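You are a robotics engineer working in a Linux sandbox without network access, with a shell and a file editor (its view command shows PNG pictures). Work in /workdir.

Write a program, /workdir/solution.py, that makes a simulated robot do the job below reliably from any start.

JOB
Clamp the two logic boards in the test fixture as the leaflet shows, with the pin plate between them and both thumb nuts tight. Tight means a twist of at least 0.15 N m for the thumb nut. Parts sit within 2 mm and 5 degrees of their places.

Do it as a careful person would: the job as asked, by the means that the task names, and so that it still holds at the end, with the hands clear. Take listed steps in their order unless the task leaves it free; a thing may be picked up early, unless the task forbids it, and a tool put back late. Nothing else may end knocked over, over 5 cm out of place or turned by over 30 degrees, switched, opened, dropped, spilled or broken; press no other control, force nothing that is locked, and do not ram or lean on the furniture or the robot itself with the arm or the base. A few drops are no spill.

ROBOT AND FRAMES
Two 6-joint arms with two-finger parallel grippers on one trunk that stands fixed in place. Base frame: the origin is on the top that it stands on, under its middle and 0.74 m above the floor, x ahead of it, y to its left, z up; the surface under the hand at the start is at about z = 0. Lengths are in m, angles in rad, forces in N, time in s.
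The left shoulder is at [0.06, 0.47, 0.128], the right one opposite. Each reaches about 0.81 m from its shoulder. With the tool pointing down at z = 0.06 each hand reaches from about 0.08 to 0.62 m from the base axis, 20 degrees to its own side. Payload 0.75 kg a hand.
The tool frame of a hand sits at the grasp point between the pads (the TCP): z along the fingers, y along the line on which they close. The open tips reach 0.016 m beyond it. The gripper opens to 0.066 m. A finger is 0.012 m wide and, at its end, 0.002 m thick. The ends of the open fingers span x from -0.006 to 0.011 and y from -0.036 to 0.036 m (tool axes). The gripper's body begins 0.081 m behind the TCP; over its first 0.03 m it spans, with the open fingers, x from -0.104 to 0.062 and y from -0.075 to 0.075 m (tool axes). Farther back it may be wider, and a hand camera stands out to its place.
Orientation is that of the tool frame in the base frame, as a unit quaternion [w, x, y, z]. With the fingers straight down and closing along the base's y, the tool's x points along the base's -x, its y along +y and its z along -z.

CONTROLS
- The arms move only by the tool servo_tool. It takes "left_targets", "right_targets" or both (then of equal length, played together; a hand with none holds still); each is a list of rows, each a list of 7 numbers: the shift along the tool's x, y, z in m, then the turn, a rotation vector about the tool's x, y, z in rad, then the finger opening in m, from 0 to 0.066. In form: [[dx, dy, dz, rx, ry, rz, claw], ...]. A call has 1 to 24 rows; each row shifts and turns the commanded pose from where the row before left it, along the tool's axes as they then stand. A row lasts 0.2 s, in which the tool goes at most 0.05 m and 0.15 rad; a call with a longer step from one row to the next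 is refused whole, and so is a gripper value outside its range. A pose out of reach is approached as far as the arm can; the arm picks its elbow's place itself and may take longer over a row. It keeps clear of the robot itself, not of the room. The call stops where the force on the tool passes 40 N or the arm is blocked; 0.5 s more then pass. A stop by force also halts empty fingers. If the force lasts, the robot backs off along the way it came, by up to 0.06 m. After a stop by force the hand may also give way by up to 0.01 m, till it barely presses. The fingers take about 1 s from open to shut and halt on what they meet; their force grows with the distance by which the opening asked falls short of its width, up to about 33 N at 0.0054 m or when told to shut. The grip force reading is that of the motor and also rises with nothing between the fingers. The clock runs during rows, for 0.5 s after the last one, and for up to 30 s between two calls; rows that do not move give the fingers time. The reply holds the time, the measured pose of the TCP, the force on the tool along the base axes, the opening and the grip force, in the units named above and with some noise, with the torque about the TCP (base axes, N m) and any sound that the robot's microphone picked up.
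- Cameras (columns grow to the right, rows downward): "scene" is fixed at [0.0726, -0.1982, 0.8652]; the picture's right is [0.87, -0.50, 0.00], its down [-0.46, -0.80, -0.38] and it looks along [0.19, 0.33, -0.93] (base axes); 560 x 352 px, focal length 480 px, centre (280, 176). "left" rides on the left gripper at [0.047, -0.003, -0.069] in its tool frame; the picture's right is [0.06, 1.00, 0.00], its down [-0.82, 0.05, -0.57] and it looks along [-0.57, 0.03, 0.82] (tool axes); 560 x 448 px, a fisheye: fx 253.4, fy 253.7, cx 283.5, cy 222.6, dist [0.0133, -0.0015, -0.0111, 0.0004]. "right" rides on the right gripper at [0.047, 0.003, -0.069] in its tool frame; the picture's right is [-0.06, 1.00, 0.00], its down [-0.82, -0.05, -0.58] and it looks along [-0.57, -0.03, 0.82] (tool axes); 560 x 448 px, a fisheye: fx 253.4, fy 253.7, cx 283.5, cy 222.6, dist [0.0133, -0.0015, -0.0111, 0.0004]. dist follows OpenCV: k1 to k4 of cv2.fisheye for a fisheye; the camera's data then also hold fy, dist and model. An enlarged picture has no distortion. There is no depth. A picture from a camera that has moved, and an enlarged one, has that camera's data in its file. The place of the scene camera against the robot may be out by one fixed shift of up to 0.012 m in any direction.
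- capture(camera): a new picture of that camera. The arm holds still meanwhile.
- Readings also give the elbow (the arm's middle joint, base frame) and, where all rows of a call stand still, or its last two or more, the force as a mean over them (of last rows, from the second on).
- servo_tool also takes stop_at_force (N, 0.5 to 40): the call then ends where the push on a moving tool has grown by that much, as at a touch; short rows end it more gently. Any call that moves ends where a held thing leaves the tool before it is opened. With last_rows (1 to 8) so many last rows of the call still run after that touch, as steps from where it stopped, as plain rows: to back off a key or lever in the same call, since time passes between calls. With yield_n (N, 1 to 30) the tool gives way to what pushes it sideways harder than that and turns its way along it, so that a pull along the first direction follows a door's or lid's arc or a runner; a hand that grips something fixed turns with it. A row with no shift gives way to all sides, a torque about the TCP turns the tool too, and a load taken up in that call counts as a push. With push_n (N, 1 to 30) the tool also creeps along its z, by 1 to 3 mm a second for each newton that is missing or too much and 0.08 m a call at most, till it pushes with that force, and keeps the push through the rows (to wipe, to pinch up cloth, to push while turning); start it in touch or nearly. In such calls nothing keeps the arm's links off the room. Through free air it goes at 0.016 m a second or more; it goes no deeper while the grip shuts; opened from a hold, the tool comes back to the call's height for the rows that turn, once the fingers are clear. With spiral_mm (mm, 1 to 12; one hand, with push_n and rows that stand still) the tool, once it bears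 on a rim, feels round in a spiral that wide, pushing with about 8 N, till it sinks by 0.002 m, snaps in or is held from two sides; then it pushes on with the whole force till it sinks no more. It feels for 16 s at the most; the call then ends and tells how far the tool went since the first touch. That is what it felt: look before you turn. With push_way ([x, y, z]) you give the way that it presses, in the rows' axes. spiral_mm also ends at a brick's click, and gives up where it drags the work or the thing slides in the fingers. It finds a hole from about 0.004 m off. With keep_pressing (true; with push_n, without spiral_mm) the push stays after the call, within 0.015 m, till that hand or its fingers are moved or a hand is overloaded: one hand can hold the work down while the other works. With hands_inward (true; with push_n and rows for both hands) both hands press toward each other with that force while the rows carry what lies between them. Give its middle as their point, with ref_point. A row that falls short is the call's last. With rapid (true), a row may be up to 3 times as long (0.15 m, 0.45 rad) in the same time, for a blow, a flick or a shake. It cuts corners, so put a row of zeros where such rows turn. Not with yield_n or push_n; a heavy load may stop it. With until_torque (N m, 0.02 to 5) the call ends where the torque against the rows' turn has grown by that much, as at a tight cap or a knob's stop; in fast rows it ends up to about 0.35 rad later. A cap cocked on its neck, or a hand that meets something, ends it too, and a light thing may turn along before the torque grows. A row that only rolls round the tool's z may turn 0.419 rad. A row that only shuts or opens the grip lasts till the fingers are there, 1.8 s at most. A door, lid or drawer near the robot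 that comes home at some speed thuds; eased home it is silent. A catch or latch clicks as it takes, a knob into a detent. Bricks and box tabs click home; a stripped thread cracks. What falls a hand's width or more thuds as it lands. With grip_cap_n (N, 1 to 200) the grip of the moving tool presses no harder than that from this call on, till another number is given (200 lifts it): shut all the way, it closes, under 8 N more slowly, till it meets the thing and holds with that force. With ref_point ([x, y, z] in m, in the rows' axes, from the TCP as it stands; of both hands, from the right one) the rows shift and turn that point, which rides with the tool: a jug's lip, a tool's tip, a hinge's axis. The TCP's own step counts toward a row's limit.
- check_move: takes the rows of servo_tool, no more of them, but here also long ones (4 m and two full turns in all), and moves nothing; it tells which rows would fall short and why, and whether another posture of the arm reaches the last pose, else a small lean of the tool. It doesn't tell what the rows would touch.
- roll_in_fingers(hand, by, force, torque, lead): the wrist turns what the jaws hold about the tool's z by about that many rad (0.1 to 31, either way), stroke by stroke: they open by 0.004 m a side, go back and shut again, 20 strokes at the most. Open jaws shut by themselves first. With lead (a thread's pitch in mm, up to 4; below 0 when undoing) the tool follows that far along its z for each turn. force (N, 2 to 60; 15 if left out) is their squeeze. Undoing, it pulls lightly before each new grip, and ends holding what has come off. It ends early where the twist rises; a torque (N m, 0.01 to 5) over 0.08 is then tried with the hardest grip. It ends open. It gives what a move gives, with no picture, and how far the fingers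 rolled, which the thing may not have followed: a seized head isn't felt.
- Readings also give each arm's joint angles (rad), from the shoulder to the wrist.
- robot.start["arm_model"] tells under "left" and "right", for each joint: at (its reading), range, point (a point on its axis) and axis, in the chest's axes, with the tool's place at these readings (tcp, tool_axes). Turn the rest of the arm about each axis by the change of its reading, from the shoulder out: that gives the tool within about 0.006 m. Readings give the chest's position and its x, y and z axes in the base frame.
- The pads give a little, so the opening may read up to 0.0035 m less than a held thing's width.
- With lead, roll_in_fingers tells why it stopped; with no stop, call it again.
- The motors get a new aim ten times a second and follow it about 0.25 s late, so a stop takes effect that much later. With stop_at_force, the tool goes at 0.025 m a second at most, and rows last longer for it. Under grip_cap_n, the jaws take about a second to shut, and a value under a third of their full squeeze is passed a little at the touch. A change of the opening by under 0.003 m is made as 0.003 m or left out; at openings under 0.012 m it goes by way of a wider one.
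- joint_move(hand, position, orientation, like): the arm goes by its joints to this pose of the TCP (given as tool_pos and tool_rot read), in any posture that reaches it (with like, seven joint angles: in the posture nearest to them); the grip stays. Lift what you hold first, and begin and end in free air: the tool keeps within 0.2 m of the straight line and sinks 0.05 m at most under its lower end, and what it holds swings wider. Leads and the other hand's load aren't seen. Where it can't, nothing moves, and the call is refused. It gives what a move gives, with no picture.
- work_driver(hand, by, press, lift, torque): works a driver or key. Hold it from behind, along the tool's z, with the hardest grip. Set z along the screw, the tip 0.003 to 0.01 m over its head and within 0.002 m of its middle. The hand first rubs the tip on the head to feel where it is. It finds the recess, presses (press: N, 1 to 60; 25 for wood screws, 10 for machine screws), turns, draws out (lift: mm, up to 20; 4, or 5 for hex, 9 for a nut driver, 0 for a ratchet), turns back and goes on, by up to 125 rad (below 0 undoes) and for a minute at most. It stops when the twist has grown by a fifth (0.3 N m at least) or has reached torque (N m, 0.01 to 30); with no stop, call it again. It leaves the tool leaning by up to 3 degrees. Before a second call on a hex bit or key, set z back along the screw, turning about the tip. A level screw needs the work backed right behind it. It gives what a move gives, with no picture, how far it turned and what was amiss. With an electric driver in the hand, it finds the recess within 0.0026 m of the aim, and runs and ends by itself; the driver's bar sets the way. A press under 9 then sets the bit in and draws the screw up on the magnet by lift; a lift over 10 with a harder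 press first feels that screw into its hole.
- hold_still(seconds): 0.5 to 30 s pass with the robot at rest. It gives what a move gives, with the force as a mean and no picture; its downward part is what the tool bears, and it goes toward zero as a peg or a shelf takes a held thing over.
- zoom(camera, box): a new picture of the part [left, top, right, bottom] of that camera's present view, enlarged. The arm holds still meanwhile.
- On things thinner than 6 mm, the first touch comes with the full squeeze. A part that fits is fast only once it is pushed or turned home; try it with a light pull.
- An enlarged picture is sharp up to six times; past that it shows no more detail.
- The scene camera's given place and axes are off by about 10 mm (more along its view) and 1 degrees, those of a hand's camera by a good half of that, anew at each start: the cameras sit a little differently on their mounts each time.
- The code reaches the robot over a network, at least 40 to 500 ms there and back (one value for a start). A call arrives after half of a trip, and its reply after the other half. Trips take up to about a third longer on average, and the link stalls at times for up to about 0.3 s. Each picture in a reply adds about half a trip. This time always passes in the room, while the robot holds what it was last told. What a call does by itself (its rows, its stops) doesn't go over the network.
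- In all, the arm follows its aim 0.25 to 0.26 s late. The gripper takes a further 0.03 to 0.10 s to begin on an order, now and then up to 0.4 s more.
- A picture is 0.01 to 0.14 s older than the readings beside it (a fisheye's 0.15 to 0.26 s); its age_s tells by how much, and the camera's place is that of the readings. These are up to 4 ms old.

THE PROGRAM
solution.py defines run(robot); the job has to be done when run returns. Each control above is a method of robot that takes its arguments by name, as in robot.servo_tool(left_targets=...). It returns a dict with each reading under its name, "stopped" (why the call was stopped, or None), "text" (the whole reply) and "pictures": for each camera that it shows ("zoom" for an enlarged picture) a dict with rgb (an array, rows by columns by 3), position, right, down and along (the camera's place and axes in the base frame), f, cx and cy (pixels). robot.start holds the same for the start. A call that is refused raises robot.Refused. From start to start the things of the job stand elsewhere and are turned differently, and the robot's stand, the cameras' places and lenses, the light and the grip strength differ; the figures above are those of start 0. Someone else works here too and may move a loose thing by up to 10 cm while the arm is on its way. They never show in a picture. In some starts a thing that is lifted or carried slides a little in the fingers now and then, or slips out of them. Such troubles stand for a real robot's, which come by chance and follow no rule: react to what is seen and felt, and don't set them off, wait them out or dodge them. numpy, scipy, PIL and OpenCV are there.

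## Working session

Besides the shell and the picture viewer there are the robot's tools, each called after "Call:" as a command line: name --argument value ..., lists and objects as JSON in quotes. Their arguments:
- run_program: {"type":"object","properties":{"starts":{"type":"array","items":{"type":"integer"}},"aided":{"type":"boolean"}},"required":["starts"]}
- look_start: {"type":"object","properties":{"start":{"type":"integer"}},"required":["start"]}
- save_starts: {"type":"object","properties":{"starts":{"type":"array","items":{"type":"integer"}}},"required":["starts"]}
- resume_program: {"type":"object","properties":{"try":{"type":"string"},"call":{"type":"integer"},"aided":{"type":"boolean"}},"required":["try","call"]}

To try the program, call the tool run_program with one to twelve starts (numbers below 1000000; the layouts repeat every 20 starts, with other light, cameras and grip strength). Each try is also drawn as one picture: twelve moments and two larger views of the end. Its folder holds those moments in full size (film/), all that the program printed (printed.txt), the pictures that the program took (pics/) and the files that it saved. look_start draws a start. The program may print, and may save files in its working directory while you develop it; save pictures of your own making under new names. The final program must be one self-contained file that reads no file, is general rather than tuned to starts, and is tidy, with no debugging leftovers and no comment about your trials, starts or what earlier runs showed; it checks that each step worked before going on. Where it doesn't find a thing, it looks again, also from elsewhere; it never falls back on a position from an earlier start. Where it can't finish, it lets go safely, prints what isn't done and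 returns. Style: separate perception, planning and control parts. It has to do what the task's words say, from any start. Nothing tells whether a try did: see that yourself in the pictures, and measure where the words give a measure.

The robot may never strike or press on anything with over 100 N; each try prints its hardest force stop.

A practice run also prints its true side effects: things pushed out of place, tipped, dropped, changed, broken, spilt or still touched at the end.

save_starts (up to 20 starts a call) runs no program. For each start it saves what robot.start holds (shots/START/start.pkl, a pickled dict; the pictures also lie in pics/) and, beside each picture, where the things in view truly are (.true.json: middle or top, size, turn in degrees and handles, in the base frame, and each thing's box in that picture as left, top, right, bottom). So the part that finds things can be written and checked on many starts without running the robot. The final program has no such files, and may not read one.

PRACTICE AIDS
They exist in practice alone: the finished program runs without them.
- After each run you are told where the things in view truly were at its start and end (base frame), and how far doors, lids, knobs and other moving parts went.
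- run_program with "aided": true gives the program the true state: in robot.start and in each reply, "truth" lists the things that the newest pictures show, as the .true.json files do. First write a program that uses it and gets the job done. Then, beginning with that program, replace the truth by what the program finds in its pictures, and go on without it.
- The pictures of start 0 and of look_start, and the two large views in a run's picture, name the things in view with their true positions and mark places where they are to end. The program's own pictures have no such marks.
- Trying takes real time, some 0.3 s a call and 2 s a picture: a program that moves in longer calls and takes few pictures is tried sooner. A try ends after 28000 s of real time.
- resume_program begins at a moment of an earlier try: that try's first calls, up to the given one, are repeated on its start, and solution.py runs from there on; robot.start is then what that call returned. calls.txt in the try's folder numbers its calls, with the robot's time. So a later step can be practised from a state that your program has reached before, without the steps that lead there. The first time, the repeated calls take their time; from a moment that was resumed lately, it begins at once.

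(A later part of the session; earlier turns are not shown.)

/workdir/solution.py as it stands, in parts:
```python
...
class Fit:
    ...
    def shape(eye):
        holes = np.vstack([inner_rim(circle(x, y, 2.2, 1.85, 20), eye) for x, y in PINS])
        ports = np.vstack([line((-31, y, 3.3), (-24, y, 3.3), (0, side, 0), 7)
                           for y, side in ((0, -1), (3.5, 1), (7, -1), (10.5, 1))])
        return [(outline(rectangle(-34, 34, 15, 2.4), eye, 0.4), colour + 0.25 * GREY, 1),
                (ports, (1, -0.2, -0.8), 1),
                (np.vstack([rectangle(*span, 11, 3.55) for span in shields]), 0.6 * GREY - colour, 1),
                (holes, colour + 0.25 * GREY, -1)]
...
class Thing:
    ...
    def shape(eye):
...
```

```bash
cd /workdir; ls runs/034_start2003/pics/*.png | sed 's/.*\///' | tr '\n' ' '; echo; wc -l runs/034_start2003/calls.txt; cut -c1-150 runs/034_start2003/calls.txt | sed -n 150,260p; cat dev/show.py dev/debug.py dev/place.py
```

```text
000_left.png 000_right.png 000_scene.png 005_right.png 006_zoom.png 007_zoom.png 008_zoom.png 009_zoom.png 010_zoom.png 011_zoom.png 012_zoom.png 013_zoom.png 016_zoom.png 021_left.png 022_zoom.png 023_zoom.png 026_zoom.png 028_zoom.png 032_zoom.png 042_zoom.png 047_zoom.png 048_zoom.png 054_zoom.png 055_zoom.png 058_zoom.png 059_zoom.png 061_zoom.png 062_zoom.png 064_zoom.png 065_zoom.png 067_zoom.png 068_zoom.png 073_zoom.png 074_zoom.png 081_zoom.png 083_zoom.png 095_zoom.png 100_zoom.png 101_zoom.png 106_zoom.png 107_zoom.png 109_zoom.png 110_zoom.png 113_zoom.png 114_zoom.png 116_zoom.png 117_zoom.png 121_zoom.png 122_zoom.png 128_zoom.png 130_zoom.png 140_zoom.png 147_zoom.png 148_zoom.png 155_zoom.png 156_zoom.png 159_zoom.png 160_zoom.png 162_zoom.png 163_zoom.png 167_zoom.png 168_zoom.png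 173_zoom.png 175_zoom.png 185_zoom.png 191_left.png 192_zoom.png 195_zoom.png 197_zoom.png 199_zoom.png 202_left.png 203_zoom.png 206_zoom.png 208_zoom.png 233_left.png 234_zoom.png 236_zoom.png 238_zoom.png 263_left.png 264_zoom.png 267_zoom.png 269_zoom.png 295_left.png 296_zoom.png 298_zoom.png 300_zoom.png 326_left.png 327_zoom.png 329_zoom.png 331_zoom.png 355_left.png 356_zoom.png 358_zoom.png 360_zoom.png 384_left.png 385_zoom.png 388_zoom.png 390_zoom.png 413_left.png 414_zoom.png 416_zoom.png 418_zoom.png 443_left.png 444_zoom.png 446_zoom.png 448_zoom.png 472_left.png 473_zoom.png 475_zoom.png 477_zoom.png 
451 runs/034_start2003/calls.txt
150 175.5 s zoom
151 176.8 s servo_tool
152 178.0 s servo_tool
153 179.2 s servo_tool
154 180.4 s servo_tool
155 181.5 s servo_tool
156 182.7 s servo_tool
157 183.7 s servo_tool
158 185.2 s servo_tool
159 185.3 s zoom
160 187.2 s servo_tool
161 189.2 s servo_tool
162 190.1 s joint_move
163 194.5 s servo_tool
164 194.6 s capture
165 195.1 s zoom
166 199.8 s servo_tool
167 199.9 s zoom
168 201.1 s servo_tool
169 201.2 s zoom
170 203.7 s servo_tool
171 203.8 s zoom
172 205.8 s servo_tool
173 209.9 s servo_tool
174 210.0 s capture
175 210.4 s zoom
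176 214.9 s servo_tool
177 215.0 s zoom
178 217.3 s servo_tool
179 217.5 s zoom
180 218.8 s servo_tool
181 220.0 s servo_tool
182 221.2 s servo_tool
183 222.5 s servo_tool
184 223.7 s servo_tool
185 224.9 s servo_tool
186 226.9 s servo_tool
187 228.0 s servo_tool
188 229.0 s servo_tool
189 230.8 s servo_tool
190 232.0 s servo_tool
191 233.1 s servo_tool
192 234.3 s servo_tool
193 235.3 s servo_tool
194 236.5 s servo_tool
195 237.5 s servo_tool
196 240.2 s servo_tool
197 241.8 s servo_tool
198 243.4 s servo_tool
199 244.3 s joint_move
200 248.7 s servo_tool
201 248.8 s capture
202 249.3 s zoom
203 253.8 s servo_tool
204 253.9 s zoom
205 256.4 s servo_tool
206 256.5 s zoom
207 257.8 s servo_tool
208 259.0 s servo_tool
209 260.1 s servo_tool
210 261.1 s servo_tool
211 262.3 s servo_tool
212 263.5 s servo_tool
213 264.8 s servo_tool
214 267.0 s servo_tool
215 268.0 s servo_tool
216 269.0 s servo_tool
217 270.9 s servo_tool
218 272.1 s servo_tool
219 273.3 s servo_tool
220 274.5 s servo_tool
221 275.5 s servo_tool
222 276.9 s servo_tool
223 278.0 s servo_tool
224 280.6 s servo_tool
225 282.3 s servo_tool
226 284.0 s servo_tool
227 284.8 s joint_move
228 289.2 s servo_tool
229 289.3 s capture
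230 289.8 s zoom
231 294.4 s servo_tool
232 294.6 s zoom
233 296.8 s servo_tool
234 297.0 s zoom
235 298.3 s servo_tool
236 299.5 s servo_tool
237 300.8 s servo_tool
238 302.0 s servo_tool
239 303.2 s servo_tool
240 304.4 s servo_tool
241 305.6 s servo_tool
242 307.7 s servo_tool
243 308.7 s servo_tool
244 309.8 s servo_tool
245 311.6 s servo_tool
246 312.8 s servo_tool
247 314.0 s servo_tool
248 315.2 s servo_tool
249 316.6 s servo_tool
250 317.8 s servo_tool
251 319.0 s servo_tool
252 320.2 s servo_tool
253 323.0 s servo_tool
254 324.6 s servo_tool
255 326.2 s servo_tool
256 327.1 s joint_move
257 331.8 s servo_tool
258 331.9 s capture
259 332.5 s zoom
260 337.4 s servo_tool
exec(open('/workdir/dev/lib.py').read())
r=Run(sys.argv[1]);cols=int(sys.argv[2]);scale=float(sys.argv[3])
def one(a):
    if a[0]=='p':
        im=cv2.resize(np.clip(r.pic(int(a[1:])).rgb,0,255).astype(np.uint8),None,fx=scale,fy=scale,interpolation=cv2.INTER_CUBIC);cv2.putText(im,a,(3,14),0,.5,(255,255,0));return im
    return r.img(int(a),scale)
mont([one(a) for a in sys.argv[4:]],'/workdir/pics/a.png',cols)
# ---- development logger (not part of the final program) ----
import pickle as _pickle, traceback as _tb, inspect as _inspect
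_LOG=[];_PICS=[];_N=[0];_OUT=open('trace.txt','w')
np.set_printoptions(suppress=True,precision=1,linewidth=200)
def _say(*a): print(*a,file=_OUT,flush=True)
def _d6(a,b): return difference(a,b)/np.repeat([MM,DEG],3)
def _where(): return '/'.join(f.function for f in _inspect.stack(0)[2:7][::-1] if not f.function.startswith(('_','<','w_','persist','move','mount')))
_REPLAY=None
_CALLS=[];_MOVES=[]
def _pack(r): return {**{k:v for k,v in r.items() if k not in('pictures','truth')},'pictures':{c:{**{k:v for k,v in p.items() if k!='rgb'},'png':cv2.imencode('.png',np.asarray(p['rgb'],np.uint8))[1]} for c,p in r.get('pictures',{}).items()}}
def _unpack(r): return {**r,'pictures':{c:{**p,'rgb':cv2.imdecode(p['png'],1)} for c,p in r['pictures'].items()}}
class _Proxy:
    def __init__(s,r):
        s.r=r;s.Refused=r.Refused;s.old=[]
        if _REPLAY:
            calls=_pickle.load(open(f'/workdir/runs/{_REPLAY[0]}/log.pkl','rb'))[2];s.start=_unpack(calls[0][2]);s.old=calls[1:_REPLAY[1]+1]
        else: s.start=r.start
        _CALLS.append(('start',{},_pack(s.start)))
    def __getattr__(s,n):
        def w_(**k):
            if s.old:
                e=s.old.pop(0);assert e[0]==n,(e[0],n,_N[0]);out=_unpack(e[2])
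                if not s.old: _say('=========== live')
            else:
                try: out=getattr(s.r,n)(**k)
                except s.Refused as e: _say('REFUSED',n,e);raise
            _N[0]+=1;_CALLS.append((n,k,_pack(out)))
            extra=[l for l in out['text'].split('\n') if not l.startswith(('chest','left_','right_','clock','left joints','right joints'))]
            if n not in('servo_tool','zoom','capture','joint_move'):
                h=k.get('hand','left');_say(f'[{_N[0]}]',n,k,'->',extra,[out.get(h+x) for x in('_tool_pos','_ft_force','_moment','_grip_width','_joint angles')],out.get('clock'))
            elif n in('servo_tool','joint_move') and extra: _say(f'[{_N[0]}]  TEXT',extra)
            return out
        return w_
_vi=View.__init__
def _view_init(s,picture,gain):
    _vi(s,picture,gain);s.k=len(_PICS);s.call=_N[0]
    ps=_CALLS[-1][2]['pictures'];_PICS.append((next((p for p in ps.values() if np.array_equal(p['position'],picture['position'])),None),gain))
View.__init__=_view_init
def _wrap(name):
    f=globals()[name]
    def w_(view,*a,**k):
        hid=cv2.imencode('.png',view.hidden)[1];out=f(view,*a,**k)
        args=[x.name if isinstance(x,Part) else [(p.part.name,p.frame) for p in x] if isinstance(x,(list,tuple)) and len(x) and isinstance(x[0],Thing) else list(x) if isinstance(x,list) else x.patches if isinstance(x,Lettering) else x for x in a]
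        guess=a[1][0] if name=='fit_part' else next(x for x in a if isinstance(x,np.ndarray))
        _LOG.append((name,view.k,hid,args,k,(out.frame,out.support,out.share),_where()))
        _say(f'  #{len(_LOG)-1} pic{view.k}@{view.call} {_where()}:{name} {args[0] if name=="fit_part" else ""} {_d6(guess,out.frame)} n={out.support} share={out.share:.2f}')
        return out
    globals()[name]=w_
for _n in ('fit_part','track_fixture','acquire_fixture','find_tool'): _wrap(_n)
_go=Arm.go
def _go2(s,target,*a,**k):
    r0=s.reading;q0=s.joints
    try:
        _go(s,target,*a,**k);_MOVES.append((s.side,_where(),q0,s.chain.solve(target),s.chain.follow(s.command,s.joints),s.joints,np.hypot(*(s.reading[:2,3]-s.chain.shoulder[:2])),s.reading,target,k.get('free',True),s.force))
    finally: _say(f'[{_N[0]}] {s.side[0]} {_where()} step {gap(r0,target)[:3]*1e3} miss {gap(target,s.reading)[:3]*1e3} F {s.force} p {s.pressing:.1f} w {s.width*1e3:.1f}')
Arm.go=_go2
_so=Arm.set_opening
def _so2(s,*a,**k):
    _so(s,*a,**k);_say(f'[{_N[0]}] {s.side[0]} opening {a} -> {s.width*1e3:.1f} g {_CALLS[-1][2][s.side+"_grasp_force"]} F {s.force}')
Arm.set_opening=_so2
_sight=Bench.sight
def _sight2(s,hand,part,*a,**k):
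    f=_sight(s,hand,part,*a,**k);rel=inverse(hand.fixture)@f
    _say(f'  == {part.name} in fixture {rel[:3,3]*1e3} tilt {rel[:2,2]/DEG} yaw {yaw_of(rel)/DEG:.1f} | fixture {hand.fixture[:3,3]*1e3} {yaw_of(hand.fixture)/DEG:.1f} lean {rotation_vector(hand.lean)/DEG} | in hand {(inverse(hand.tool)@f)[:3,3]*1e3}')
    return f
Bench.sight=_sight2
_roll=Arm.roll
def _roll2(s,angle,*a,**k):
    out=_roll(s,angle,*a,**k)
    _say(f'[{_N[0]}] {s.side[0]} {_where()} roll {angle:.2f} -> q6 {s.wrist:.2f} twist {s.twist:.3f} pos {s.reading[:3,3]*1e3} F {s.force} w {s.width*1e3:.1f}');return out
Arm.roll=_roll2
_follow=Bench.follow
def _follow2(s,hand,part,*a,**k):
    f=_follow(hand,part,*a,**k);rel=inverse(hand.fixture)@f
    if 'sight' not in _where(): _say(f'  -- {part.name} in fixture {rel[:3,3]*1e3} tilt {rel[:2,2]/DEG} | in hand {(inverse(hand.tool)@f)[:3,3]*1e3}')
    return f
Bench.follow=_follow2
_print=print
def print(*a,**k):
    if 'file' not in k: _say('PRINT',*a)
    _print(*a,**k)
_run=run
def run(robot):
    try: _run(_Proxy(robot))
    except BaseException: _say(_tb.format_exc());raise
    finally: _pickle.dump((_PICS,_LOG,_CALLS,_MOVES),open('log.pkl','wb'))
# ---- development: sets each part down once in an awkward place, from a small height ----
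_DROPPED=set()
_thread_on=Job.thread_on
def _thread_on2(s,plan,lowest):
    hand,part=plan.hand,plan.thing.part
    key=len(s.to_do)
    if key in _DROPPED: return _thread_on(s,plan,lowest)
    _DROPPED.add(key)
    rng=np.random.default_rng(int(abs(s.hands[0].robot.start['left_tool_pos'][0])*1e4)+key)
    side=-1 if hand.side=='left' else 1
    if part.turns:
        spots=[(side*62,-22,20,44),(side*80,-25,70,34),(side*20,-42,5,34),(side*83,0,90,34),(side*45,24,0,44),(side*45,-50,0,34)]
    else: spots=[(side*52,-26,0,54),(side*20,0,0,54),(side*40,55,0,30),(side*80,0,0,30)]
    x,y,yaw,z=spots[rng.integers(len(spots))];_say('INJECT',part.name,x,y,yaw,z)
    if part is BAR: z=62
    t=hand.fixture@flat(x*MM,y*MM,z*MM,side*yaw*DEG)@plan.goal@inverse(s.held)
    if np.isinf(strain(hand,[t,raised(t,.05)])): t=hand.fixture@flat(x*MM,y*MM,z*MM,-side*yaw*DEG)@plan.goal@inverse(s.held)
    hand.travel(raised(t,max(0,62-z)*MM));hand.lower(t)
    hand.set_opening(part.size[1]+8*MM);hand.robot.hold_still(seconds=1);hand.lift(40*MM);hand.set_opening(0)
    raise Trouble(f'INJECTED at {x} {y} {yaw}')
Job.thread_on=_thread_on2
```

```bash
cd /workdir; mkdir -p pics; python3 -c "
import cv2,numpy as np
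n=['175_zoom','191_left','195_zoom','197_zoom','206_zoom','208_zoom','238_zoom','269_zoom','300_zoom','360_zoom','418_zoom','477_zoom']
ims=[]
for a in n:
    im=cv2.imread(f'runs/034_start2003/pics/{a}.png');h,w=im.shape[:2];s=min(400/w,330/h);im=cv2.resize(im,None,fx=s,fy=s,interpolation=cv2.INTER_AREA)
    c=np.zeros((330,400,3),np.uint8);c[:im.shape[0],:im.shape[1]]=im;cv2.putText(c,a,(3,14),0,.5,(0,255,255));ims.append(c)
cv2.imwrite('pics/a.png',np.vstack([np.hstack(ims[i:i+4]) for i in (0,4,8)]))
"; cp solution.py solution_034.py; cp -r src src_034; cat dev/build.sh dev/tr.sh
```

```text
#!/bin/bash
# usage: build.sh [extra files appended]
cd /workdir
python3 - "$@" <<'PY'
import sys,glob
parts=[open(f).read().strip('\n') for f in sorted(glob.glob('src/[0-9]*.py'))+sys.argv[1:]]
open('solution.py','w').write('\n\n\n'.join(parts)+'\n')
PY
python3 -m py_compile solution.py && rm -rf __pycache__
#!/bin/bash
sed -e 's/fit_part//; s/track_fixture/TF/; s/thread_on/T/; s/ logic board//; s/pressure //; s/thumb //;s/  */ /g; s/\[ /[/g' /workdir/runs/$1/trace.txt
```

View /workdir/pics/a.png

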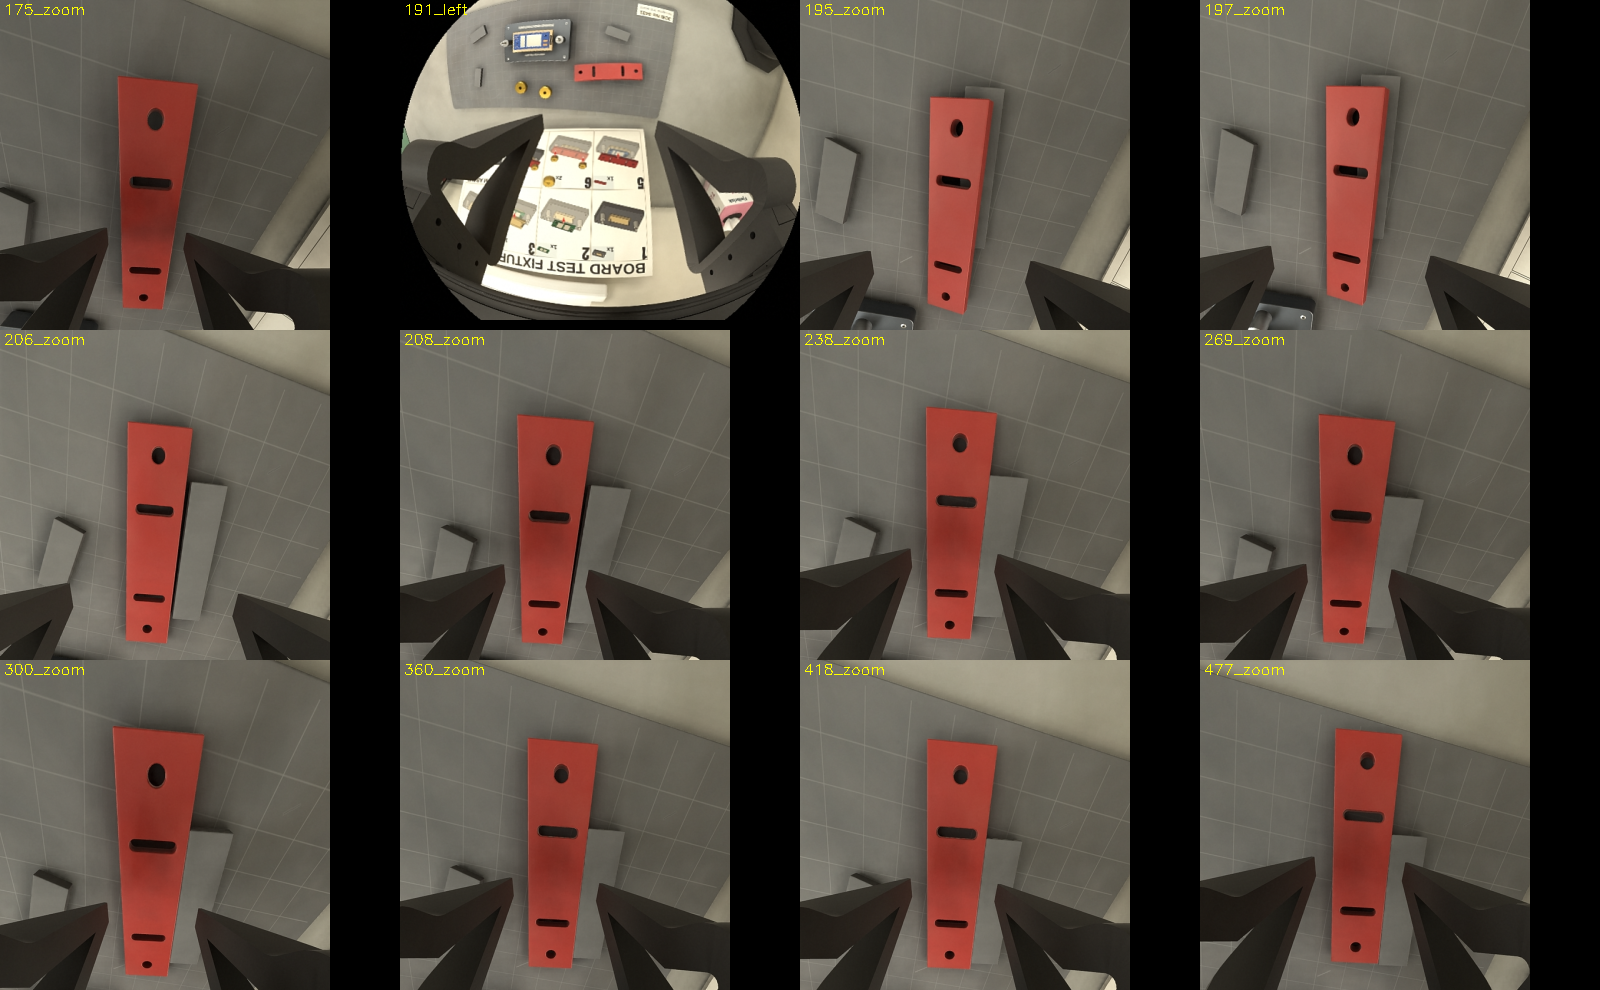

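```bash
cd /workdir; dev/build.sh dev/debug.py; sed -n 1,175p src/10_perception.py
```

```text
# ======================================================================================
# Perception: pictures, and fitting the edges of a known shape to them
# ======================================================================================

GREY = np.ones(3) / 3
TINTS = {'green': (-0.6, 1.0, -0.4), 'blue': (-0.7, -0.3, 1.0), 'beige': (0.7, 0.3, -1.0),
         'red': (1.0, -0.8, -0.2), 'brass': (0.05, 0.85, -0.85)}


def colour_gain(rgb):
    """Gains that make the picture's many grey things grey and their middle brightness 110."""
    pixels = rgb[::3, ::3].reshape(-1, 3).astype(float)
    pixels = pixels[(pixels.min(1) > 45) & (pixels.max(1) < 235)]
    return np.median(pixels.mean(1)[:, None] / pixels, 0) * 110 / np.median(pixels)


def sample(image, pixels):
    pixels = np.clip(pixels, -1e4, 1e4).astype(np.float32)
    return cv2.remap(image, pixels[..., 0], pixels[..., 1], cv2.INTER_CUBIC,
                     borderMode=cv2.BORDER_REPLICATE)


class View:
    """One picture with its lens."""

    def __init__(self, picture, gain):
        self.rgb = (picture['rgb'] * gain).astype(np.float32)
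        self.size = np.array(self.rgb.shape[1::-1])
        self.focal = np.array([picture['f'], picture.get('fy', picture['f'])])
        self.centre = np.array([picture['cx'], picture['cy']]) - 0.5
        self.fisheye = picture['dist'] if picture.get('model') == 'fisheye' else None
        axes = np.column_stack([picture['right'], picture['down'], picture['along']])
        self.given = pose(Rotation.from_matrix(axes).as_matrix(), picture['position'])
        self.hidden = np.zeros(self.rgb.shape[:2], np.uint8)
        self._channels = {}

    def project(self, points):
        if self.fisheye is None:
            return points[..., :2] / np.maximum(points[..., 2:], 1e-4) * self.focal + self.centre
        radius = np.hypot(points[..., 0], points[..., 1]) + 1e-12
        angle = np.arctan2(radius, points[..., 2])
        bent = angle * (1 + sum(k * angle ** (2 * i + 2) for i, k in enumerate(self.fisheye)))
        return points[..., :2] * (bent / radius)[..., None] * self.focal + self.centre

    def box_round(self, points):
        """The square within the picture that comes nearest to holding these points."""
        pixels = np.clip(self.project(points), 0, self.size)
        low, high = pixels.min(0), pixels.max(0)
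        half = np.clip((high - low).max() / 2, 40, self.size.min() / 2)
        middle = np.clip((low + high) / 2, half, self.size - half)
        return [int(value) for value in (*(middle - half), *(middle + half))]

    def channel(self, weights):
        key = tuple(weights)
        if key not in self._channels:
            self._channels[key] = cv2.GaussianBlur(self.rgb @ np.float32(weights), (0, 0), 0.8)
        return self._channels[key]

    def hide(self, points, below=255):
        """Marks the convex hull of these points (camera frame) as hiding all below a height (mm)."""
        hull = cv2.convexHull(np.clip(self.project(points), -3000, 3000).astype(np.int32))
        self.hidden = np.maximum(self.hidden, cv2.fillConvexPoly(np.zeros_like(self.hidden), hull, int(below)))

    def shows(self, pixels, heights=0):
        inside = ((pixels > 3) & (pixels < self.size - 4)).all(-1)
        if self.fisheye is not None:
            inside &= np.linalg.norm((pixels - self.centre) / self.focal, axis=-1) < 1.06
        column, row = np.moveaxis(np.clip(pixels, 0, self.size - 1).astype(int), -1, 0)
        return inside & (self.hidden[row, column] <= np.maximum(heights, 0))

    def unwarp(self, image, plane, xs, ys):
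        """The image laid onto the z = 0 plane of a frame (rows along y), and where that is seen."""
        x, y = np.meshgrid(xs, ys)
        pixels = self.project(transform(plane, np.dstack([x, y, 0 * x])))
        return sample(image, pixels), self.shows(pixels)


# An edge is an array of samples, each a point, the edge's direction there and its outward
# direction. Shapes are drawn in mm.

def line(start, end, outward, count):
    start, end = np.array(start, float), np.array(end, float)
    share = ((np.arange(count) + 0.5) / count)[:, None]
    along = (end - start) / np.linalg.norm(end - start)
    return np.stack([start + share * (end - start), np.tile(along, (count, 1)),
                     np.tile(outward, (count, 1))], 1)


def rectangle(x0, x1, half, z, spacing=2.0):
    nx, ny = (max(3, int(length / spacing)) for length in (x1 - x0, 2 * half))
    return np.vstack([line((x0 + 1, y, z), (x1 - 1, y, z), (0, np.sign(y), 0), nx) for y in (-half, half)]
                     + [line((x, 1 - half, z), (x, half - 1, z), (side, 0, 0), ny)
                        for x, side in ((x0, -1), (x1, 1))])


def circle(x, y, z, radius, count=16):
    angle = np.arange(count) * 2 * np.pi / count
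    outward = np.column_stack([np.cos(angle), np.sin(angle), 0 * angle])
    return np.stack([(x, y, z) + radius * outward, outward[:, [1, 0, 2]] * (-1, 1, 0), outward], 1)


def flanks(x, y, z0, z1, radius, eye, count):
    """The two outlines of an upright cylinder."""
    towards = eye[:2] - (x, y)
    middle = np.arctan2(towards[1], towards[0])
    spread = np.arccos(min(radius / np.hypot(*towards), 1))
    sides = [np.array([np.cos(a), np.sin(a), 0]) for a in (middle - spread, middle + spread)]
    return np.vstack([line((x, y, z0) + radius * s, (x, y, z1) + radius * s, s, count) for s in sides])


def faces(edge, eye):
    """Which samples have their outward side turned to the eye."""
    return ((eye - edge[:, 0]) * edge[:, 2]).sum(1) > 0


def outline(edge, eye, foot):
    """The outline of an upright wall: its foot where it faces the eye, else its top."""
    edge = edge.copy()
    edge[faces(edge, eye), 0, 2] = foot
    return edge


def inner_rim(edge, eye):
    """The part of a hole's rim behind which the hole's wall is not seen."""
    return edge[faces(edge, eye)]


@dataclass
class Matches:
    """Model points, the pixels where they were found and the direction in which that counts."""
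    points: np.ndarray
    pixels: np.ndarray
    normals: np.ndarray
    sought: int

    @staticmethod
    def join(groups):
        groups = [Matches(np.zeros((0, 3)), np.zeros((0, 2)), np.zeros((0, 2)), 0)] + list(groups)
        return Matches(*(np.vstack([getattr(g, name) for g in groups])
                         for name in ('points', 'pixels', 'normals')), sum(g.sought for g in groups))

    def residuals(self, view, frame):
        return ((view.project(transform(frame, self.points)) - self.pixels) * self.normals).sum(1)


def match_edge(view, frame, edge, weights, sign, reach):
    """Looks across each sample for a step in a colour channel (sign 1: it falls outward, 0: any)."""
    points = edge[:, 0] * MM
    pixels = view.project(transform(frame, points))
    seen = view.shows(pixels, edge[:, 0, 2])
    if not seen.any():
        return Matches.join([])
    edge, points, pixels = edge[seen], points[seen], pixels[seen]
    along, outward = (view.project(transform(frame, points + 1e-4 * edge[:, k])) - pixels for k in (1, 2))
    along /= np.linalg.norm(along, axis=1)[:, None] + 1e-12
    normals = along[:, ::-1] * (1, -1)
    normals *= np.where((normals * outward).sum(1) < 0, -1, 1)[:, None]
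    offsets = np.arange(-reach - 1, reach + 1.01, 0.5)
    across = pixels[:, None] + offsets[:, None] * normals[:, None]
    profile = sum(sample(view.channel(weights), across + k * along[:, None]) for k in (-1, 0, 1)) / 3
    step = profile[:, :-2] - profile[:, 2:]
    step, offsets = (step * sign if sign else np.abs(step)), offsets[1:-1]
    best = 1 + np.argmax((step * (1 - 0.4 * (offsets / reach) ** 2))[:, 1:-1], 1)
    before, peak, after = (step[np.arange(len(best)), best + k] for k in (-1, 0, 1))
    shift = 0.25 * (before - after) / np.minimum(before - 2 * peak + after, -1e-6)
    found = (peak > 2.5) & (np.abs(shift) < 0.75)
    pixels = pixels + normals * (offsets[best] + shift)[:, None]
    return Matches(points[found], pixels[found], normals[found], len(points))


def best_shift(view, frame, groups, xs, ys, zs):
    """The pose, shifted by one of these steps (mm), in which a shape's edges show the most contrast."""
    shifts = np.stack(np.meshgrid(xs, ys, zs), -1).reshape(-1, 1, 3)
    score = np.zeros(len(shifts))
    for edge, weights, sign in groups:
```

Call:
run_program --starts '[2003]'

```text
start 2003: the program ran to its end; ended at 715 s after 594 calls; force stops 0; side effects: none; picture: runs/035_start2003/film.png
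truly, at the start (base frame, m): green logic board middle [0.185, 0.125, 0.016], turned -104.0 degrees; pin plate middle [0.172, -0.17, 0.017], turned -69.0 degrees; blue logic board middle [0.272, -0.175, 0.016], turned -12.0 degrees; pressure bar middle [0.27, 0.145, 0.018], turned -81.0 degrees; thumb nut middle [0.31, -0.006, 0.014], turned 53.0 degrees; thumb nut middle [0.3, -0.06, 0.014], turned 90.0 degrees; test fixture leaflet middle [0.494, 0.008, 0.133], turned -84.0 degrees; test fixture middle [0.205, -0.025, 0.035], turned -90.0 degrees; grey job board middle [0.23, -0.025, 0.007], turned -90.0 degrees; marker pen middle [0.583, -0.418, 0.072], turned 17.0 degrees; pen middle [0.605, -0.421, 0.075], turned -152.0 degrees
truly, at the end (base frame, m): pin plate middle [0.204, -0.026, 0.041], turned -91.0 degrees; blue logic board middle [0.204, -0.026, 0.045], turned -90.0 degrees; pressure bar middle [0.204, -0.025, 0.051], turned -91.0 degrees; thumb nut middle [0.205, 0.026, 0.063], turned -172.0 degrees; thumb nut middle [0.204, -0.078, 0.063], turned -158.0 degrees; pencil middle [0.553, -0.419, 0.089], turned -29.0 degrees; pen middle [0.556, -0.45, 0.075], turned 29.0 degrees; marker pen middle [0.583, -0.418, 0.072], turned 17.0 degrees; pen middle [0.605, -0.421, 0.075], turned -152.0 degrees; tissue box middle [0.55, 0.505, 0.085], turned -82.0 degrees; pencil middle [0.608, -0.45, 0.089], turned 150.0 degrees; pen pot middle [0.581, -0.435, 0.049], turned -90.0 degrees; test fixture leaflet middle [0.494, 0.008, 0.133], turned -84.0 degrees; test fixture middle [0.204, -0.026, 0.035], turned -91.0 degrees; grey job board middle [0.23, -0.025, 0.007], turned -90.0 degrees
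pressure bar: the left arm stopped in row 6 (left hand): the held thing left the tool; the commanded pose is now the measured one
Done: the boards are clamped and both thumb nuts are tight.
```

```bash
cd /workdir; sed -n 175,420p src/10_perception.py
```

```text
    for edge, weights, sign in groups:
        edge = edge[::len(edge) // 60 + 1]
        outside, inside = (view.project(transform(frame, (edge[:, 0] + k * edge[:, 2] + shifts) * MM))
                           for k in (0.7, -0.7))
        step = sample(view.channel(weights), inside) - sample(view.channel(weights), outside)
        step = step * sign if sign else np.abs(step)
        score += (np.clip(step, -10, 25) * (view.shows(outside) & view.shows(inside))).sum(1)
    return frame @ pose(place=shifts[np.argmax(score), 0] * MM)


def spread(shift, tilt, yaw=5 * DEG):
    """How far a pose may be out along and about its three axes."""
    return np.array([shift, shift, shift, tilt, tilt, yaw])


def solve_pose(view, frame, matches, tolerance, prior, slack):
    """The pose that best explains the matches, held loosely to a prior one."""
    for _ in range(4):
        residuals = matches.residuals(view, frame)
        jacobian = np.column_stack([(matches.residuals(view, frame @ nudge(1e-6 * axis)) - residuals) / 1e-6
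                                    for axis in np.eye(6)])
        pull, step = difference(frame, prior), np.zeros(6)
        for _ in range(4):
            weight = 1 / (1 + ((residuals + jacobian @ step) / tolerance) ** 2) ** 2 / tolerance ** 2
            step = np.linalg.solve((jacobian.T * weight) @ jacobian + np.diag(slack ** -2.0),
                                   pull / slack ** 2 - jacobian.T @ (weight * residuals))
        frame = frame @ nudge(step)
    return frame


@dataclass
class Fit:
    frame: np.ndarray       # the thing in the camera's frame
    support: int            # samples that lie on an edge
    in_view: int

    @property
    def share(self):
        return self.support / max(self.in_view, 1)

    def beats(self, other):
        return other is None or self.support * self.share > other.support * other.share

    def holds(self, support=60):
        return self.support >= support and self.share > 0.6


def fit_shape(view, shape, guess, reach, slack=(20 * MM, 8 * DEG), rough=0.0, landmarks=None):
    """Pulls a shape onto a picture, from a guess that may be `reach` out.

    shape(eye) lists (edge, channel weights, sign). `rough` is how uneven the true edges are.
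    """
    frame, slack = guess, spread(*slack)
    scale = view.focal[0] / max(guess[2, 3], 0.04)
    finest = max(2.5, 3 * rough * scale)
    reaches = [max(reach * scale, finest)]
    while reaches[-1] > finest:
        reaches.append(max(finest, 0.6 * reaches[-1]))
    for pixels in reaches + [finest]:
        eye = inverse(frame)[:3, 3] / MM
        groups = [match_edge(view, frame, *group, np.ceil(pixels)) for group in shape(eye)]
        matches = Matches.join(groups + ([landmarks] if landmarks else []))
        frame = solve_pose(view, frame, matches, 0.3 * pixels, guess, slack)
    support = int((np.abs(matches.residuals(view, frame)) < 0.4 * finest).sum())
    return Fit(frame, support, matches.sought)


# --------------------------------------------------------------------------------------
# The fingers, which tell where a hand's camera really sits
# --------------------------------------------------------------------------------------

TIP_REACH = 15.1 * MM       # from the TCP to the fingers' ends
TIP_MIDDLE = 3.9 * MM       # the middle of their ends along the tool's x


def finger_corners(opening, side):
    """Front and back corner of a finger's end, and points up its outer and its back edge (mm)."""
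    corners = np.array([(8.85, 0, 15.0), (-0.97, 0, 15.1), (8.85, 2.2, 15.0),
                        (12.8, 10.06, -4), (-13.7, 3.55, -20)])
    return (corners + (0, opening / MM / 2, 0)) * (1, side, 1)


def finger_edges(opening):
    edges = []
    for side in (-1, 1):
        front, back, outer, up_outer, up_back = finger_corners(opening, side)
        for start, end, outward in ((front, back, (0, -side, 0)), (outer, up_outer, (1, 0, 1)),
                                    (back, up_back, (0, -side, 0))):
            edges.append(line(start + 0.1 * (end - start), end + 0.1 * (start - end), outward, 18))
    return np.vstack(edges)


def find_tool(view, guess, opening):
    """The tool's frame as its own camera sees it, from the outline of the fingers."""
    groups, steps = [(finger_edges(opening), GREY, -1)], np.arange(-14, 14.1)
    view.hidden[:] = 0
    return fit_shape(view, lambda eye: groups, best_shift(view, guess, groups, steps, steps, 1.5 * steps),
                     1.5 * MM, slack=(5 * MM, 0.25 * DEG, 0.25 * DEG))


def hide_fingers(view, tool, opening):
    for side in (-1, 1):
        front, back, outer, up_outer, up_back = finger_corners(opening - 2 * MM, side)
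        corners = [front + (1, 0, 1), back, outer + (1, 0, 1), up_back, 2 * up_back - back,
                   outer + 2.6 * (up_outer - outer) + (1, 0, 0), up_back + (0, side * 60, -20)]
        view.hide(transform(tool, np.array(corners) * MM))


# --------------------------------------------------------------------------------------
# The loose parts
# --------------------------------------------------------------------------------------

PINS = ((-27, -8), (27, 3))
STUD_X = 52


def board_shape(tint, shields):
    colour = np.array(TINTS[tint])

    def shape(eye):
        holes = np.vstack([inner_rim(circle(x, y, 2.2, 1.85, 20), eye) for x, y in PINS])
        ports = np.vstack([line((-31, y, 3.3), (-24, y, 3.3), (0, side, 0), 7)
                           for y, side in ((0, -1), (3.5, 1), (7, -1), (10.5, 1))])
        return [(outline(rectangle(-34, 34, 15, 2.4), eye, 0.4), colour + 0.25 * GREY, 1),
                (ports, (1, -0.2, -0.8), 1),
                (np.vstack([rectangle(*span, 11, 3.55) for span in shields]), 0.6 * GREY - colour, 1),
                (holes, colour + 0.25 * GREY, -1)]
    return shape


def plate_shape(eye):
    colour = np.array(TINTS['beige']) + 0.3 * GREY
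    return [(outline(rectangle(-38, 38, 19, 5.9), eye, 0.2), colour, 1),
            (rectangle(-37, -34, 9, 6.1, 1.0), GREY, -1),
            (np.vstack([circle(x, y, 5.9, 1.83) for x, y in PINS]), colour, -1)]


def bar_shape(eye):
    colour = np.array(TINTS['red'])
    cuts = [circle(x, 0, 7.9, 3.6, 24) for x in (-STUD_X, STUD_X)]
    cuts += [line((x + side * 2.7, -8, 7.9), (x + side * 2.7, 8, 7.9), (side, 0, 0), 10)
             for x in (-27, 27) for side in (-1, 1)]
    return [(outline(rectangle(-64, 64, 16, 7.9), eye, 0.2), colour, 1),
            (inner_rim(np.vstack(cuts), eye), colour, -1)]


def nut_shape(eye):
    top, low = circle(0, 0, 15.05, 12.65, 96), circle(0, 0, 4.8, 12.65, 96)
    rim = np.vstack([top[~faces(top, eye)], low[faces(low, eye)]])
    if np.hypot(*eye[:2]) > 0.25 * eye[2]:
        rim = np.vstack([rim, flanks(0, 0, 6, 14, 12.93, eye, 12)])
    return [(rim, TINTS['brass'], 1), (circle(0, 0, 16, 3.32, 48), (0.1, 0.9, 0), -1)]


@dataclass(frozen=True)
class Part:
    name: str
    tint: str
    shape: object
    size: tuple             # length, width and height
    turns: int              # in how many ways round it looks the same; 0 for a round thing
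    seat: float             # height of its underside in the fixture
    guide_top: float        # height of the tips of the pins or studs that take it
    ledge: float            # height of what lies under the fingers there
    grip_height: float      # height of the fingers' ends over its underside
    rough: float = 0.0


DECK, PLATE_TOP, PIN_TOP, BAR_TOP, STUD_TOP = np.array([20.35, 37.8, 46.8, 49.6, 57.6]) * MM
GREEN = Part('green logic board', 'green', board_shape('green', ((-20, -2), (2, 20))),
             (68 * MM, 30 * MM, 3.6 * MM), 1, 28.0 * MM, PIN_TOP, DECK, -4.0 * MM)
PLATE = Part('pin plate', 'beige', plate_shape,
             (76 * MM, 38 * MM, 6 * MM), 1, 31.8 * MM, PIN_TOP, DECK, -3.5 * MM)
BLUE = Part('blue logic board', 'blue', board_shape('blue', ((-20, 8), (11, 20))),
            (68 * MM, 30 * MM, 3.6 * MM), 1, 37.8 * MM, PIN_TOP, PLATE_TOP, -2.5 * MM)
BAR = Part('pressure bar', 'red', bar_shape,
           (128 * MM, 32 * MM, 8 * MM), 2, 41.6 * MM, STUD_TOP, PLATE_TOP, -1.5 * MM)
NUT = Part('thumb nut', 'brass', nut_shape,
           (26 * MM, 26 * MM, 16 * MM), 0, BAR_TOP, STUD_TOP, BAR_TOP, 3.5 * MM, rough=0.3 * MM)
BLOCK = Part("fixture's block", 'beige', None, (62 * MM, 24 * MM, 28 * MM), 2, 0, 0, 0, 0)


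@dataclass(eq=False)
class Thing:
    part: Part
    frame: np.ndarray


def hull(part, margin=0.0):
    """The corners of a prism round a part."""
    length, width, height = part.size
    corners = list(product((-1, 1), repeat=2)) if part.turns else circle(0, 0, 0, 1.02)[:, 0, :2]
    return np.array([(x * (length / 2 + margin), y * (width / 2 + margin), z)
                     for x, y in corners for z in (0, height)])


def middle_of(part, frame):
    return transform(frame, (0, 0, part.size[2] / 2))


def facing(part, frame, like):
    """Of the poses in which a part looks the same, the one that is turned most like another."""
    turn = wrap(yaw_of(like) - yaw_of(frame))
    return frame @ flat(yaw=turn - wrap(turn, 2 * np.pi / part.turns) if part.turns else turn)


def colour_masks(rgb, tint):
    """Where a colour shows, allowing for glare on metal and for beige that the light bleaches."""
    red, green, blue = np.moveaxis(np.maximum(rgb, 1), -1, 0)
    yellow = (red < 1.55 * green) & (red > 0.93 * green)
    if tint == 'red':
        return [(red > 1.5 * green) & (green < 1.35 * blue) & (red - green > 25)]
    if tint == 'beige':
        yellow &= green < 1.8 * blue
        return [yellow & (green > 1.1 * blue) & (green > 85) & (red - blue > 25),
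                yellow & (green > 1.02 * blue) & (green > 140)]
    mask = {'green': (green > 1.2 * red) & (green > 1.1 * blue) & (green - red > 12),
            'blue': (blue > 1.22 * red) & (blue > 1.12 * green) & (blue - red > 18),
            'brass': yellow & (green > 1.65 * blue) & (green - blue > 18)}[tint]
    glare = rgb.min(2) > 1.55 * np.median(green[green > 1] if green.max() > 1 else green)
    return [mask | glare & (cv2.dilate(mask.astype(np.uint8), np.ones((13, 13))) > 0), mask]


def spot(view, ground, part, extent):
    """Level poses, in the frame `ground`, of the patches that have the part's colour and size."""
    length, width, height = part.size
    cell, gaps = 1.0 * MM, 7 if part.tint in ('green', 'blue') else 3
    xs, ys = (np.arange(low, high, cell) for low, high in extent)
    rgb, seen = view.unwarp(view.rgb, ground @ flat(z=0.8 * height), xs, ys)
    patches = []
    for mask in colour_masks(rgb * seen[..., None], part.tint):
        mask = cv2.morphologyEx(mask.astype(np.uint8), cv2.MORPH_CLOSE, np.ones((gaps, gaps)))
        for contour in cv2.findContours(mask, cv2.RETR_EXTERNAL, cv2.CHAIN_APPROX_SIMPLE)[0]:
            (column, row), sides, angle = cv2.minAreaRect(contour)
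            long, short = (max(sides) + 1) * cell, (min(sides) + 1) * cell
            misfit = max(abs(np.log(long / length)), abs(np.log(short / width)))
            if misfit < 0.45:
                yaw = wrap((angle + 90 * (sides[0] < sides[1])) * DEG, np.pi)
                patches.append((misfit, flat(xs[0] + column * cell, ys[0] + row * cell, 0, yaw)))
    found = []
    for _, frame in sorted(patches, key=lambda patch: patch[0]):
        if all(apart(frame, other) > width / 2 for other in found):
            found.append(frame)
    return found
```

```bash
cd /workdir; dev/tr.sh 035_start2003 | grep -n -A45 'PRINT pressure\|PRINT bar' | cut -c1-200 | head -70; grep -h -- '-- .* in fixture' runs/035_start2003/trace.txt | head -12
```

```text
183:PRINT bar: the left arm stopped in row 6 (left hand): the held thing left the tool; the commanded pose is now the measured one
184-[158] l run/run/let_go/rise step [0. 0. 9.2] miss [0.4 -1.1 4.4] F [0.8 -1. -1.3] p -2.5 w 0.0
185-[160] l approach/search/vantages/travel step [-8.3 -35. 184.9] miss [-0.1 -0.3 -1.7] F [-1. 2.1 -2.5] p -3.7 w 65.9
186- #64 pic63@162 approach/search/identify/find_part: bar [0.8 -0.2 2.3 1.4 0.4 -0. ] n=203 share=1.00
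187-[163] l approach/travel step [6.5 38.5 -187.2] miss [-0. 1.2 -0.4] F [0. 0.6 1.6] p 0.0 w 65.9
188- #65 pic64@164 approach/identify/find_part: bar [-0.2 0. 0. 0.5 0.6 -0.1] n=198 share=1.00
189-[165] l take/reach/settle step [-1.8 -3. -55.2] miss [0.1 0.1 0.3] F [0. -1.1 0.9] p 0.0 w 43.9
190- #66 pic65@166 take/follow: bar [0.4 -0.8 -0.1 -0.4 -0.2 -0.1] n=200 share=1.00
191- -- bar in fixture [-175.1 54.6 8.2] tilt [0.4 -0. ] | in hand [3.5 -0.8 31.5]
192-[167] l take/straddle/lower step [-0.7 -0.4 -3.8] miss [-1. -0.2 -1.2] F [0.2 0.8 1.7] p 0.8 w 43.9
193-[168] l take/straddle/lower step [1. 0.2 -2.6] miss [1. 1.4 -0.1] F [-0.5 -0.5 1.2] p 0.3 w 43.9
194-[169] l take/straddle/lower step [-1. -1.3 -3.7] miss [0.5 0.5 0.7] F [0.3 -0.5 1.4] p 0.5 w 43.9
195-[170] l take/straddle/settle step [-0.5 -0.5 -3.7] miss [0.9 0.1 0.5] F [-0.3 -0.5 1.3] p 0.4 w 43.9
196-[171] l take/straddle/lower step [-0.9 -0.1 -4. ] miss [-0.4 0.2 -0.5] F [-0.1 -0.2 1.5] p 0.6 w 43.9
197-[172] l opening (0,) -> 31.3 g 29.1 F [0.5 0.2 -0.4]
198-[173] l take/lift step [0. 0. 15.] miss [0. 0.3 -0.6] F [0.2 0.3 -2.4] p -3.3 w 31.3
199- #67 pic66@174 take/follow: bar [0.4 -0. 0. 0. -0.1 -0.1] n=179 share=1.00
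200- -- bar in fixture [-175. 54.3 22.6] tilt [0.6 0. ] | in hand [3.1 0. 13. ]
201-[175] l T/travel/rise step [0. 0. 59.4] miss [0.5 -0.8 -0.2] F [0.4 -0.2 -2.5] p -3.4 w 31.3
202-[176] l T/travel step [-43.7 -172.2 0.2] miss [-0.1 0.2 -1.2] F [-1.1 4.6 -1.1] p -2.0 w 31.3
203-[177] l T/travel step [0.1 -0.2 -7.2] miss [0.8 1.7 -3.8] F [0.8 -5.3 0.1] p 0.0 w 31.3
204- #68 pic67@178 T/sight/follow: bar [-0.1 0. -2.6 -0.1 0.1 -0. ] n=179 share=1.00
205- #69 pic68@179 T/sight:TF [-1.2 0.7 -0.2 0.2 0.1 0.1] n=81 share=1.00
206- == bar in fixture [-0.7 20.1 67.3] tilt [0.2 0.4] yaw -0.1 | fixture [201.2 -31. 5.9] -92.7 lean [1.4 2. 0. ] | in hand [3.1 0.1 15.7]
207-[180] l T/reach/settle step [-20.2 0.3 -6.2] miss [-0.8 -0.5 -0.6] F [2.1 -4.3 -0.3] p 0.0 w 31.3
208-[181] l T/reach/settle step [0.8 0.5 0. ] miss [-1. 0.1 -0.2] F [1.6 -6. -1.3] p -1.0 w 31.3
209-[182] l T/reach/settle step [1. -0.1 0.8] miss [-0.2 0.1 -0.4] F [-0.9 0. -1.1] p -0.8 w 31.3
210- #70 pic69@183 T/sight/follow: bar [0. 0. -0. -0.1 -0. 0. ] n=180 share=1.00
211- #71 pic70@184 T/sight:TF [1.4 -0.6 0.2 0. -0.1 -0.2] n=78 share=1.00
212- == bar in fixture [-1.3 0.5 60.5] tilt [-0.2 -0.1] yaw 0.3 | fixture [200.6 -32.2 6.1] -92.8 lean [1.5 2.1 0. ] | in hand [3.1 0.1 15.7]
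213-[185] l T/reach/settle step [-0.5 -1.3 0. ] miss [-0.9 -0.3 -2.9] F [-0.9 5. -2.5] p -2.2 w 31.3
214-[186] l T/reach/settle step [0.9 0.3 3.5] miss [1.4 -0.2 1.4] F [0.5 -3.2 -3.3] p -3.0 w 31.3
215-[187] l T/reach/settle step [-1.4 0.2 -1.4] miss [1.2 0.3 -1.1] F [-0.8 3.8 -0.8] p -0.5 w 31.3
216-[188] l T/reach/settle step [-1.2 -0.3 1.1] miss [0.2 -0.1 -0.8] F [1.2 -4.4 -0.9] p -0.6 w 31.3
217- #72 pic71@189 T/sight/follow: bar [0. -0. 0. 0. 0. -0.] n=180 share=1.00
218- #73 pic72@190 T/sight:TF [-0.2 0.2 -0.3 -0. 0.1 0.1] n=72 share=1.00
219- == bar in fixture [0.2 -0. 60.6] tilt [0.1 0. ] yaw -0.2 | fixture [200.9 -32.1 5.8] -92.8 lean [1.4 2. 0. ] | in hand [3.1 0.1 15.7]
220-[191] l run/T step [0. 0.2 -6.5] miss [-0.2 0.7 -0.7] F [-0.1 -0.3 0.1] p 0.4 w 31.3
221- #74 pic73@192 T/sight/follow: bar [0. 0. 0. 0. 0. 0.] n=176 share=0.98
222- #75 pic74@193 T/sight:TF [0.1 -0. 0.6 -0.1 0. 0. ] n=91 share=1.00
223- == bar in fixture [-0.8 -0.3 52.9] tilt [-0. -0.] yaw 0.1 | fixture [200.9 -32.2 6.4] -92.7 lean [1.4 2. 0. ] | in hand [3.1 0.1 15.7]
224-[194] l run/T step [0.3 -0.8 -5. ] miss [-0.8 0.4 -0.2] F [0.3 -1.1 3. ] p 3.3 w 31.3
225- #76 pic75@195 T/sight/follow: bar [-0. 0. 0. -0.1 0.2 0. ] n=181 share=1.00
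226- #77 pic76@196 T/sight:TF [0. -0.3 0. -0. -0. -0. ] n=84 share=1.00
227- == bar in fixture [-0.3 -0.5 47.7] tilt [0.2 0.1] yaw 0.2 | fixture [200.6 -32.2 6.4] -92.8 lean [1.4 2. 0. ] | in hand [3.1 0.1 15.6]
228-[197] l T/lift step [0. 0. 2.5] miss [0.2 -0.5 -0.9] F [0.7 -1.2 -2.2] p -1.9 w 31.3
  -- green logic board in fixture [-149.3  -26.     8.2] tilt [-0.   0.2] | in hand [ 3.2 -0.2 31.9]
  -- green logic board in fixture [-150.4  -26.1   22.7] tilt [0.3 1. ] | in hand [ 4.  -0.   9.7]
  -- pin plate in fixture [145.4 -35.8   8.4] tilt [ 0.  -0.4] | in hand [ 7.2 -0.8 31.7]
  -- pin plate in fixture [146.2 -35.2  23.5] tilt [-0.1 -0.6] | in hand [ 4.2 -0.1 11.6]
  -- blue logic board in fixture [150.5  64.7   8. ] tilt [ 0.4 -0.5] | in hand [ 4.9  1.3 30.6]
  -- blue logic board in fixture [152.2  66.   25. ] tilt [-2.  -0.3] | in hand [ 5.2 -0.1 10.5]
  -- pressure bar in fixture [-174.    58.8    8.3] tilt [0.4 0.3] | in hand [ 3.   1.  30.4]
  -- pressure bar in fixture [-175.1   58.5   20.9] tilt [0.5 0. ] | in hand [ 3.9  0.  13.9]
  -- pressure bar in fixture [-175.1   54.6    8.2] tilt [ 0.4 -0. ] | in hand [ 3.5 -0.8 31.5]
  -- pressure bar in fixture [-175.    54.3   22.6] tilt [0.6 0. ] | in hand [ 3.1  0.  13. ]
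  -- thumb nut in fixture [35.9 96.7  0.9] tilt [-0.2 -1. ] | in hand [ 2.4 -2.9 37.8]
  -- thumb nut in fixture [35.4 96.4 14. ] tilt [-0.  -0.1] | in hand [ 1.2  0.  20.1]
```

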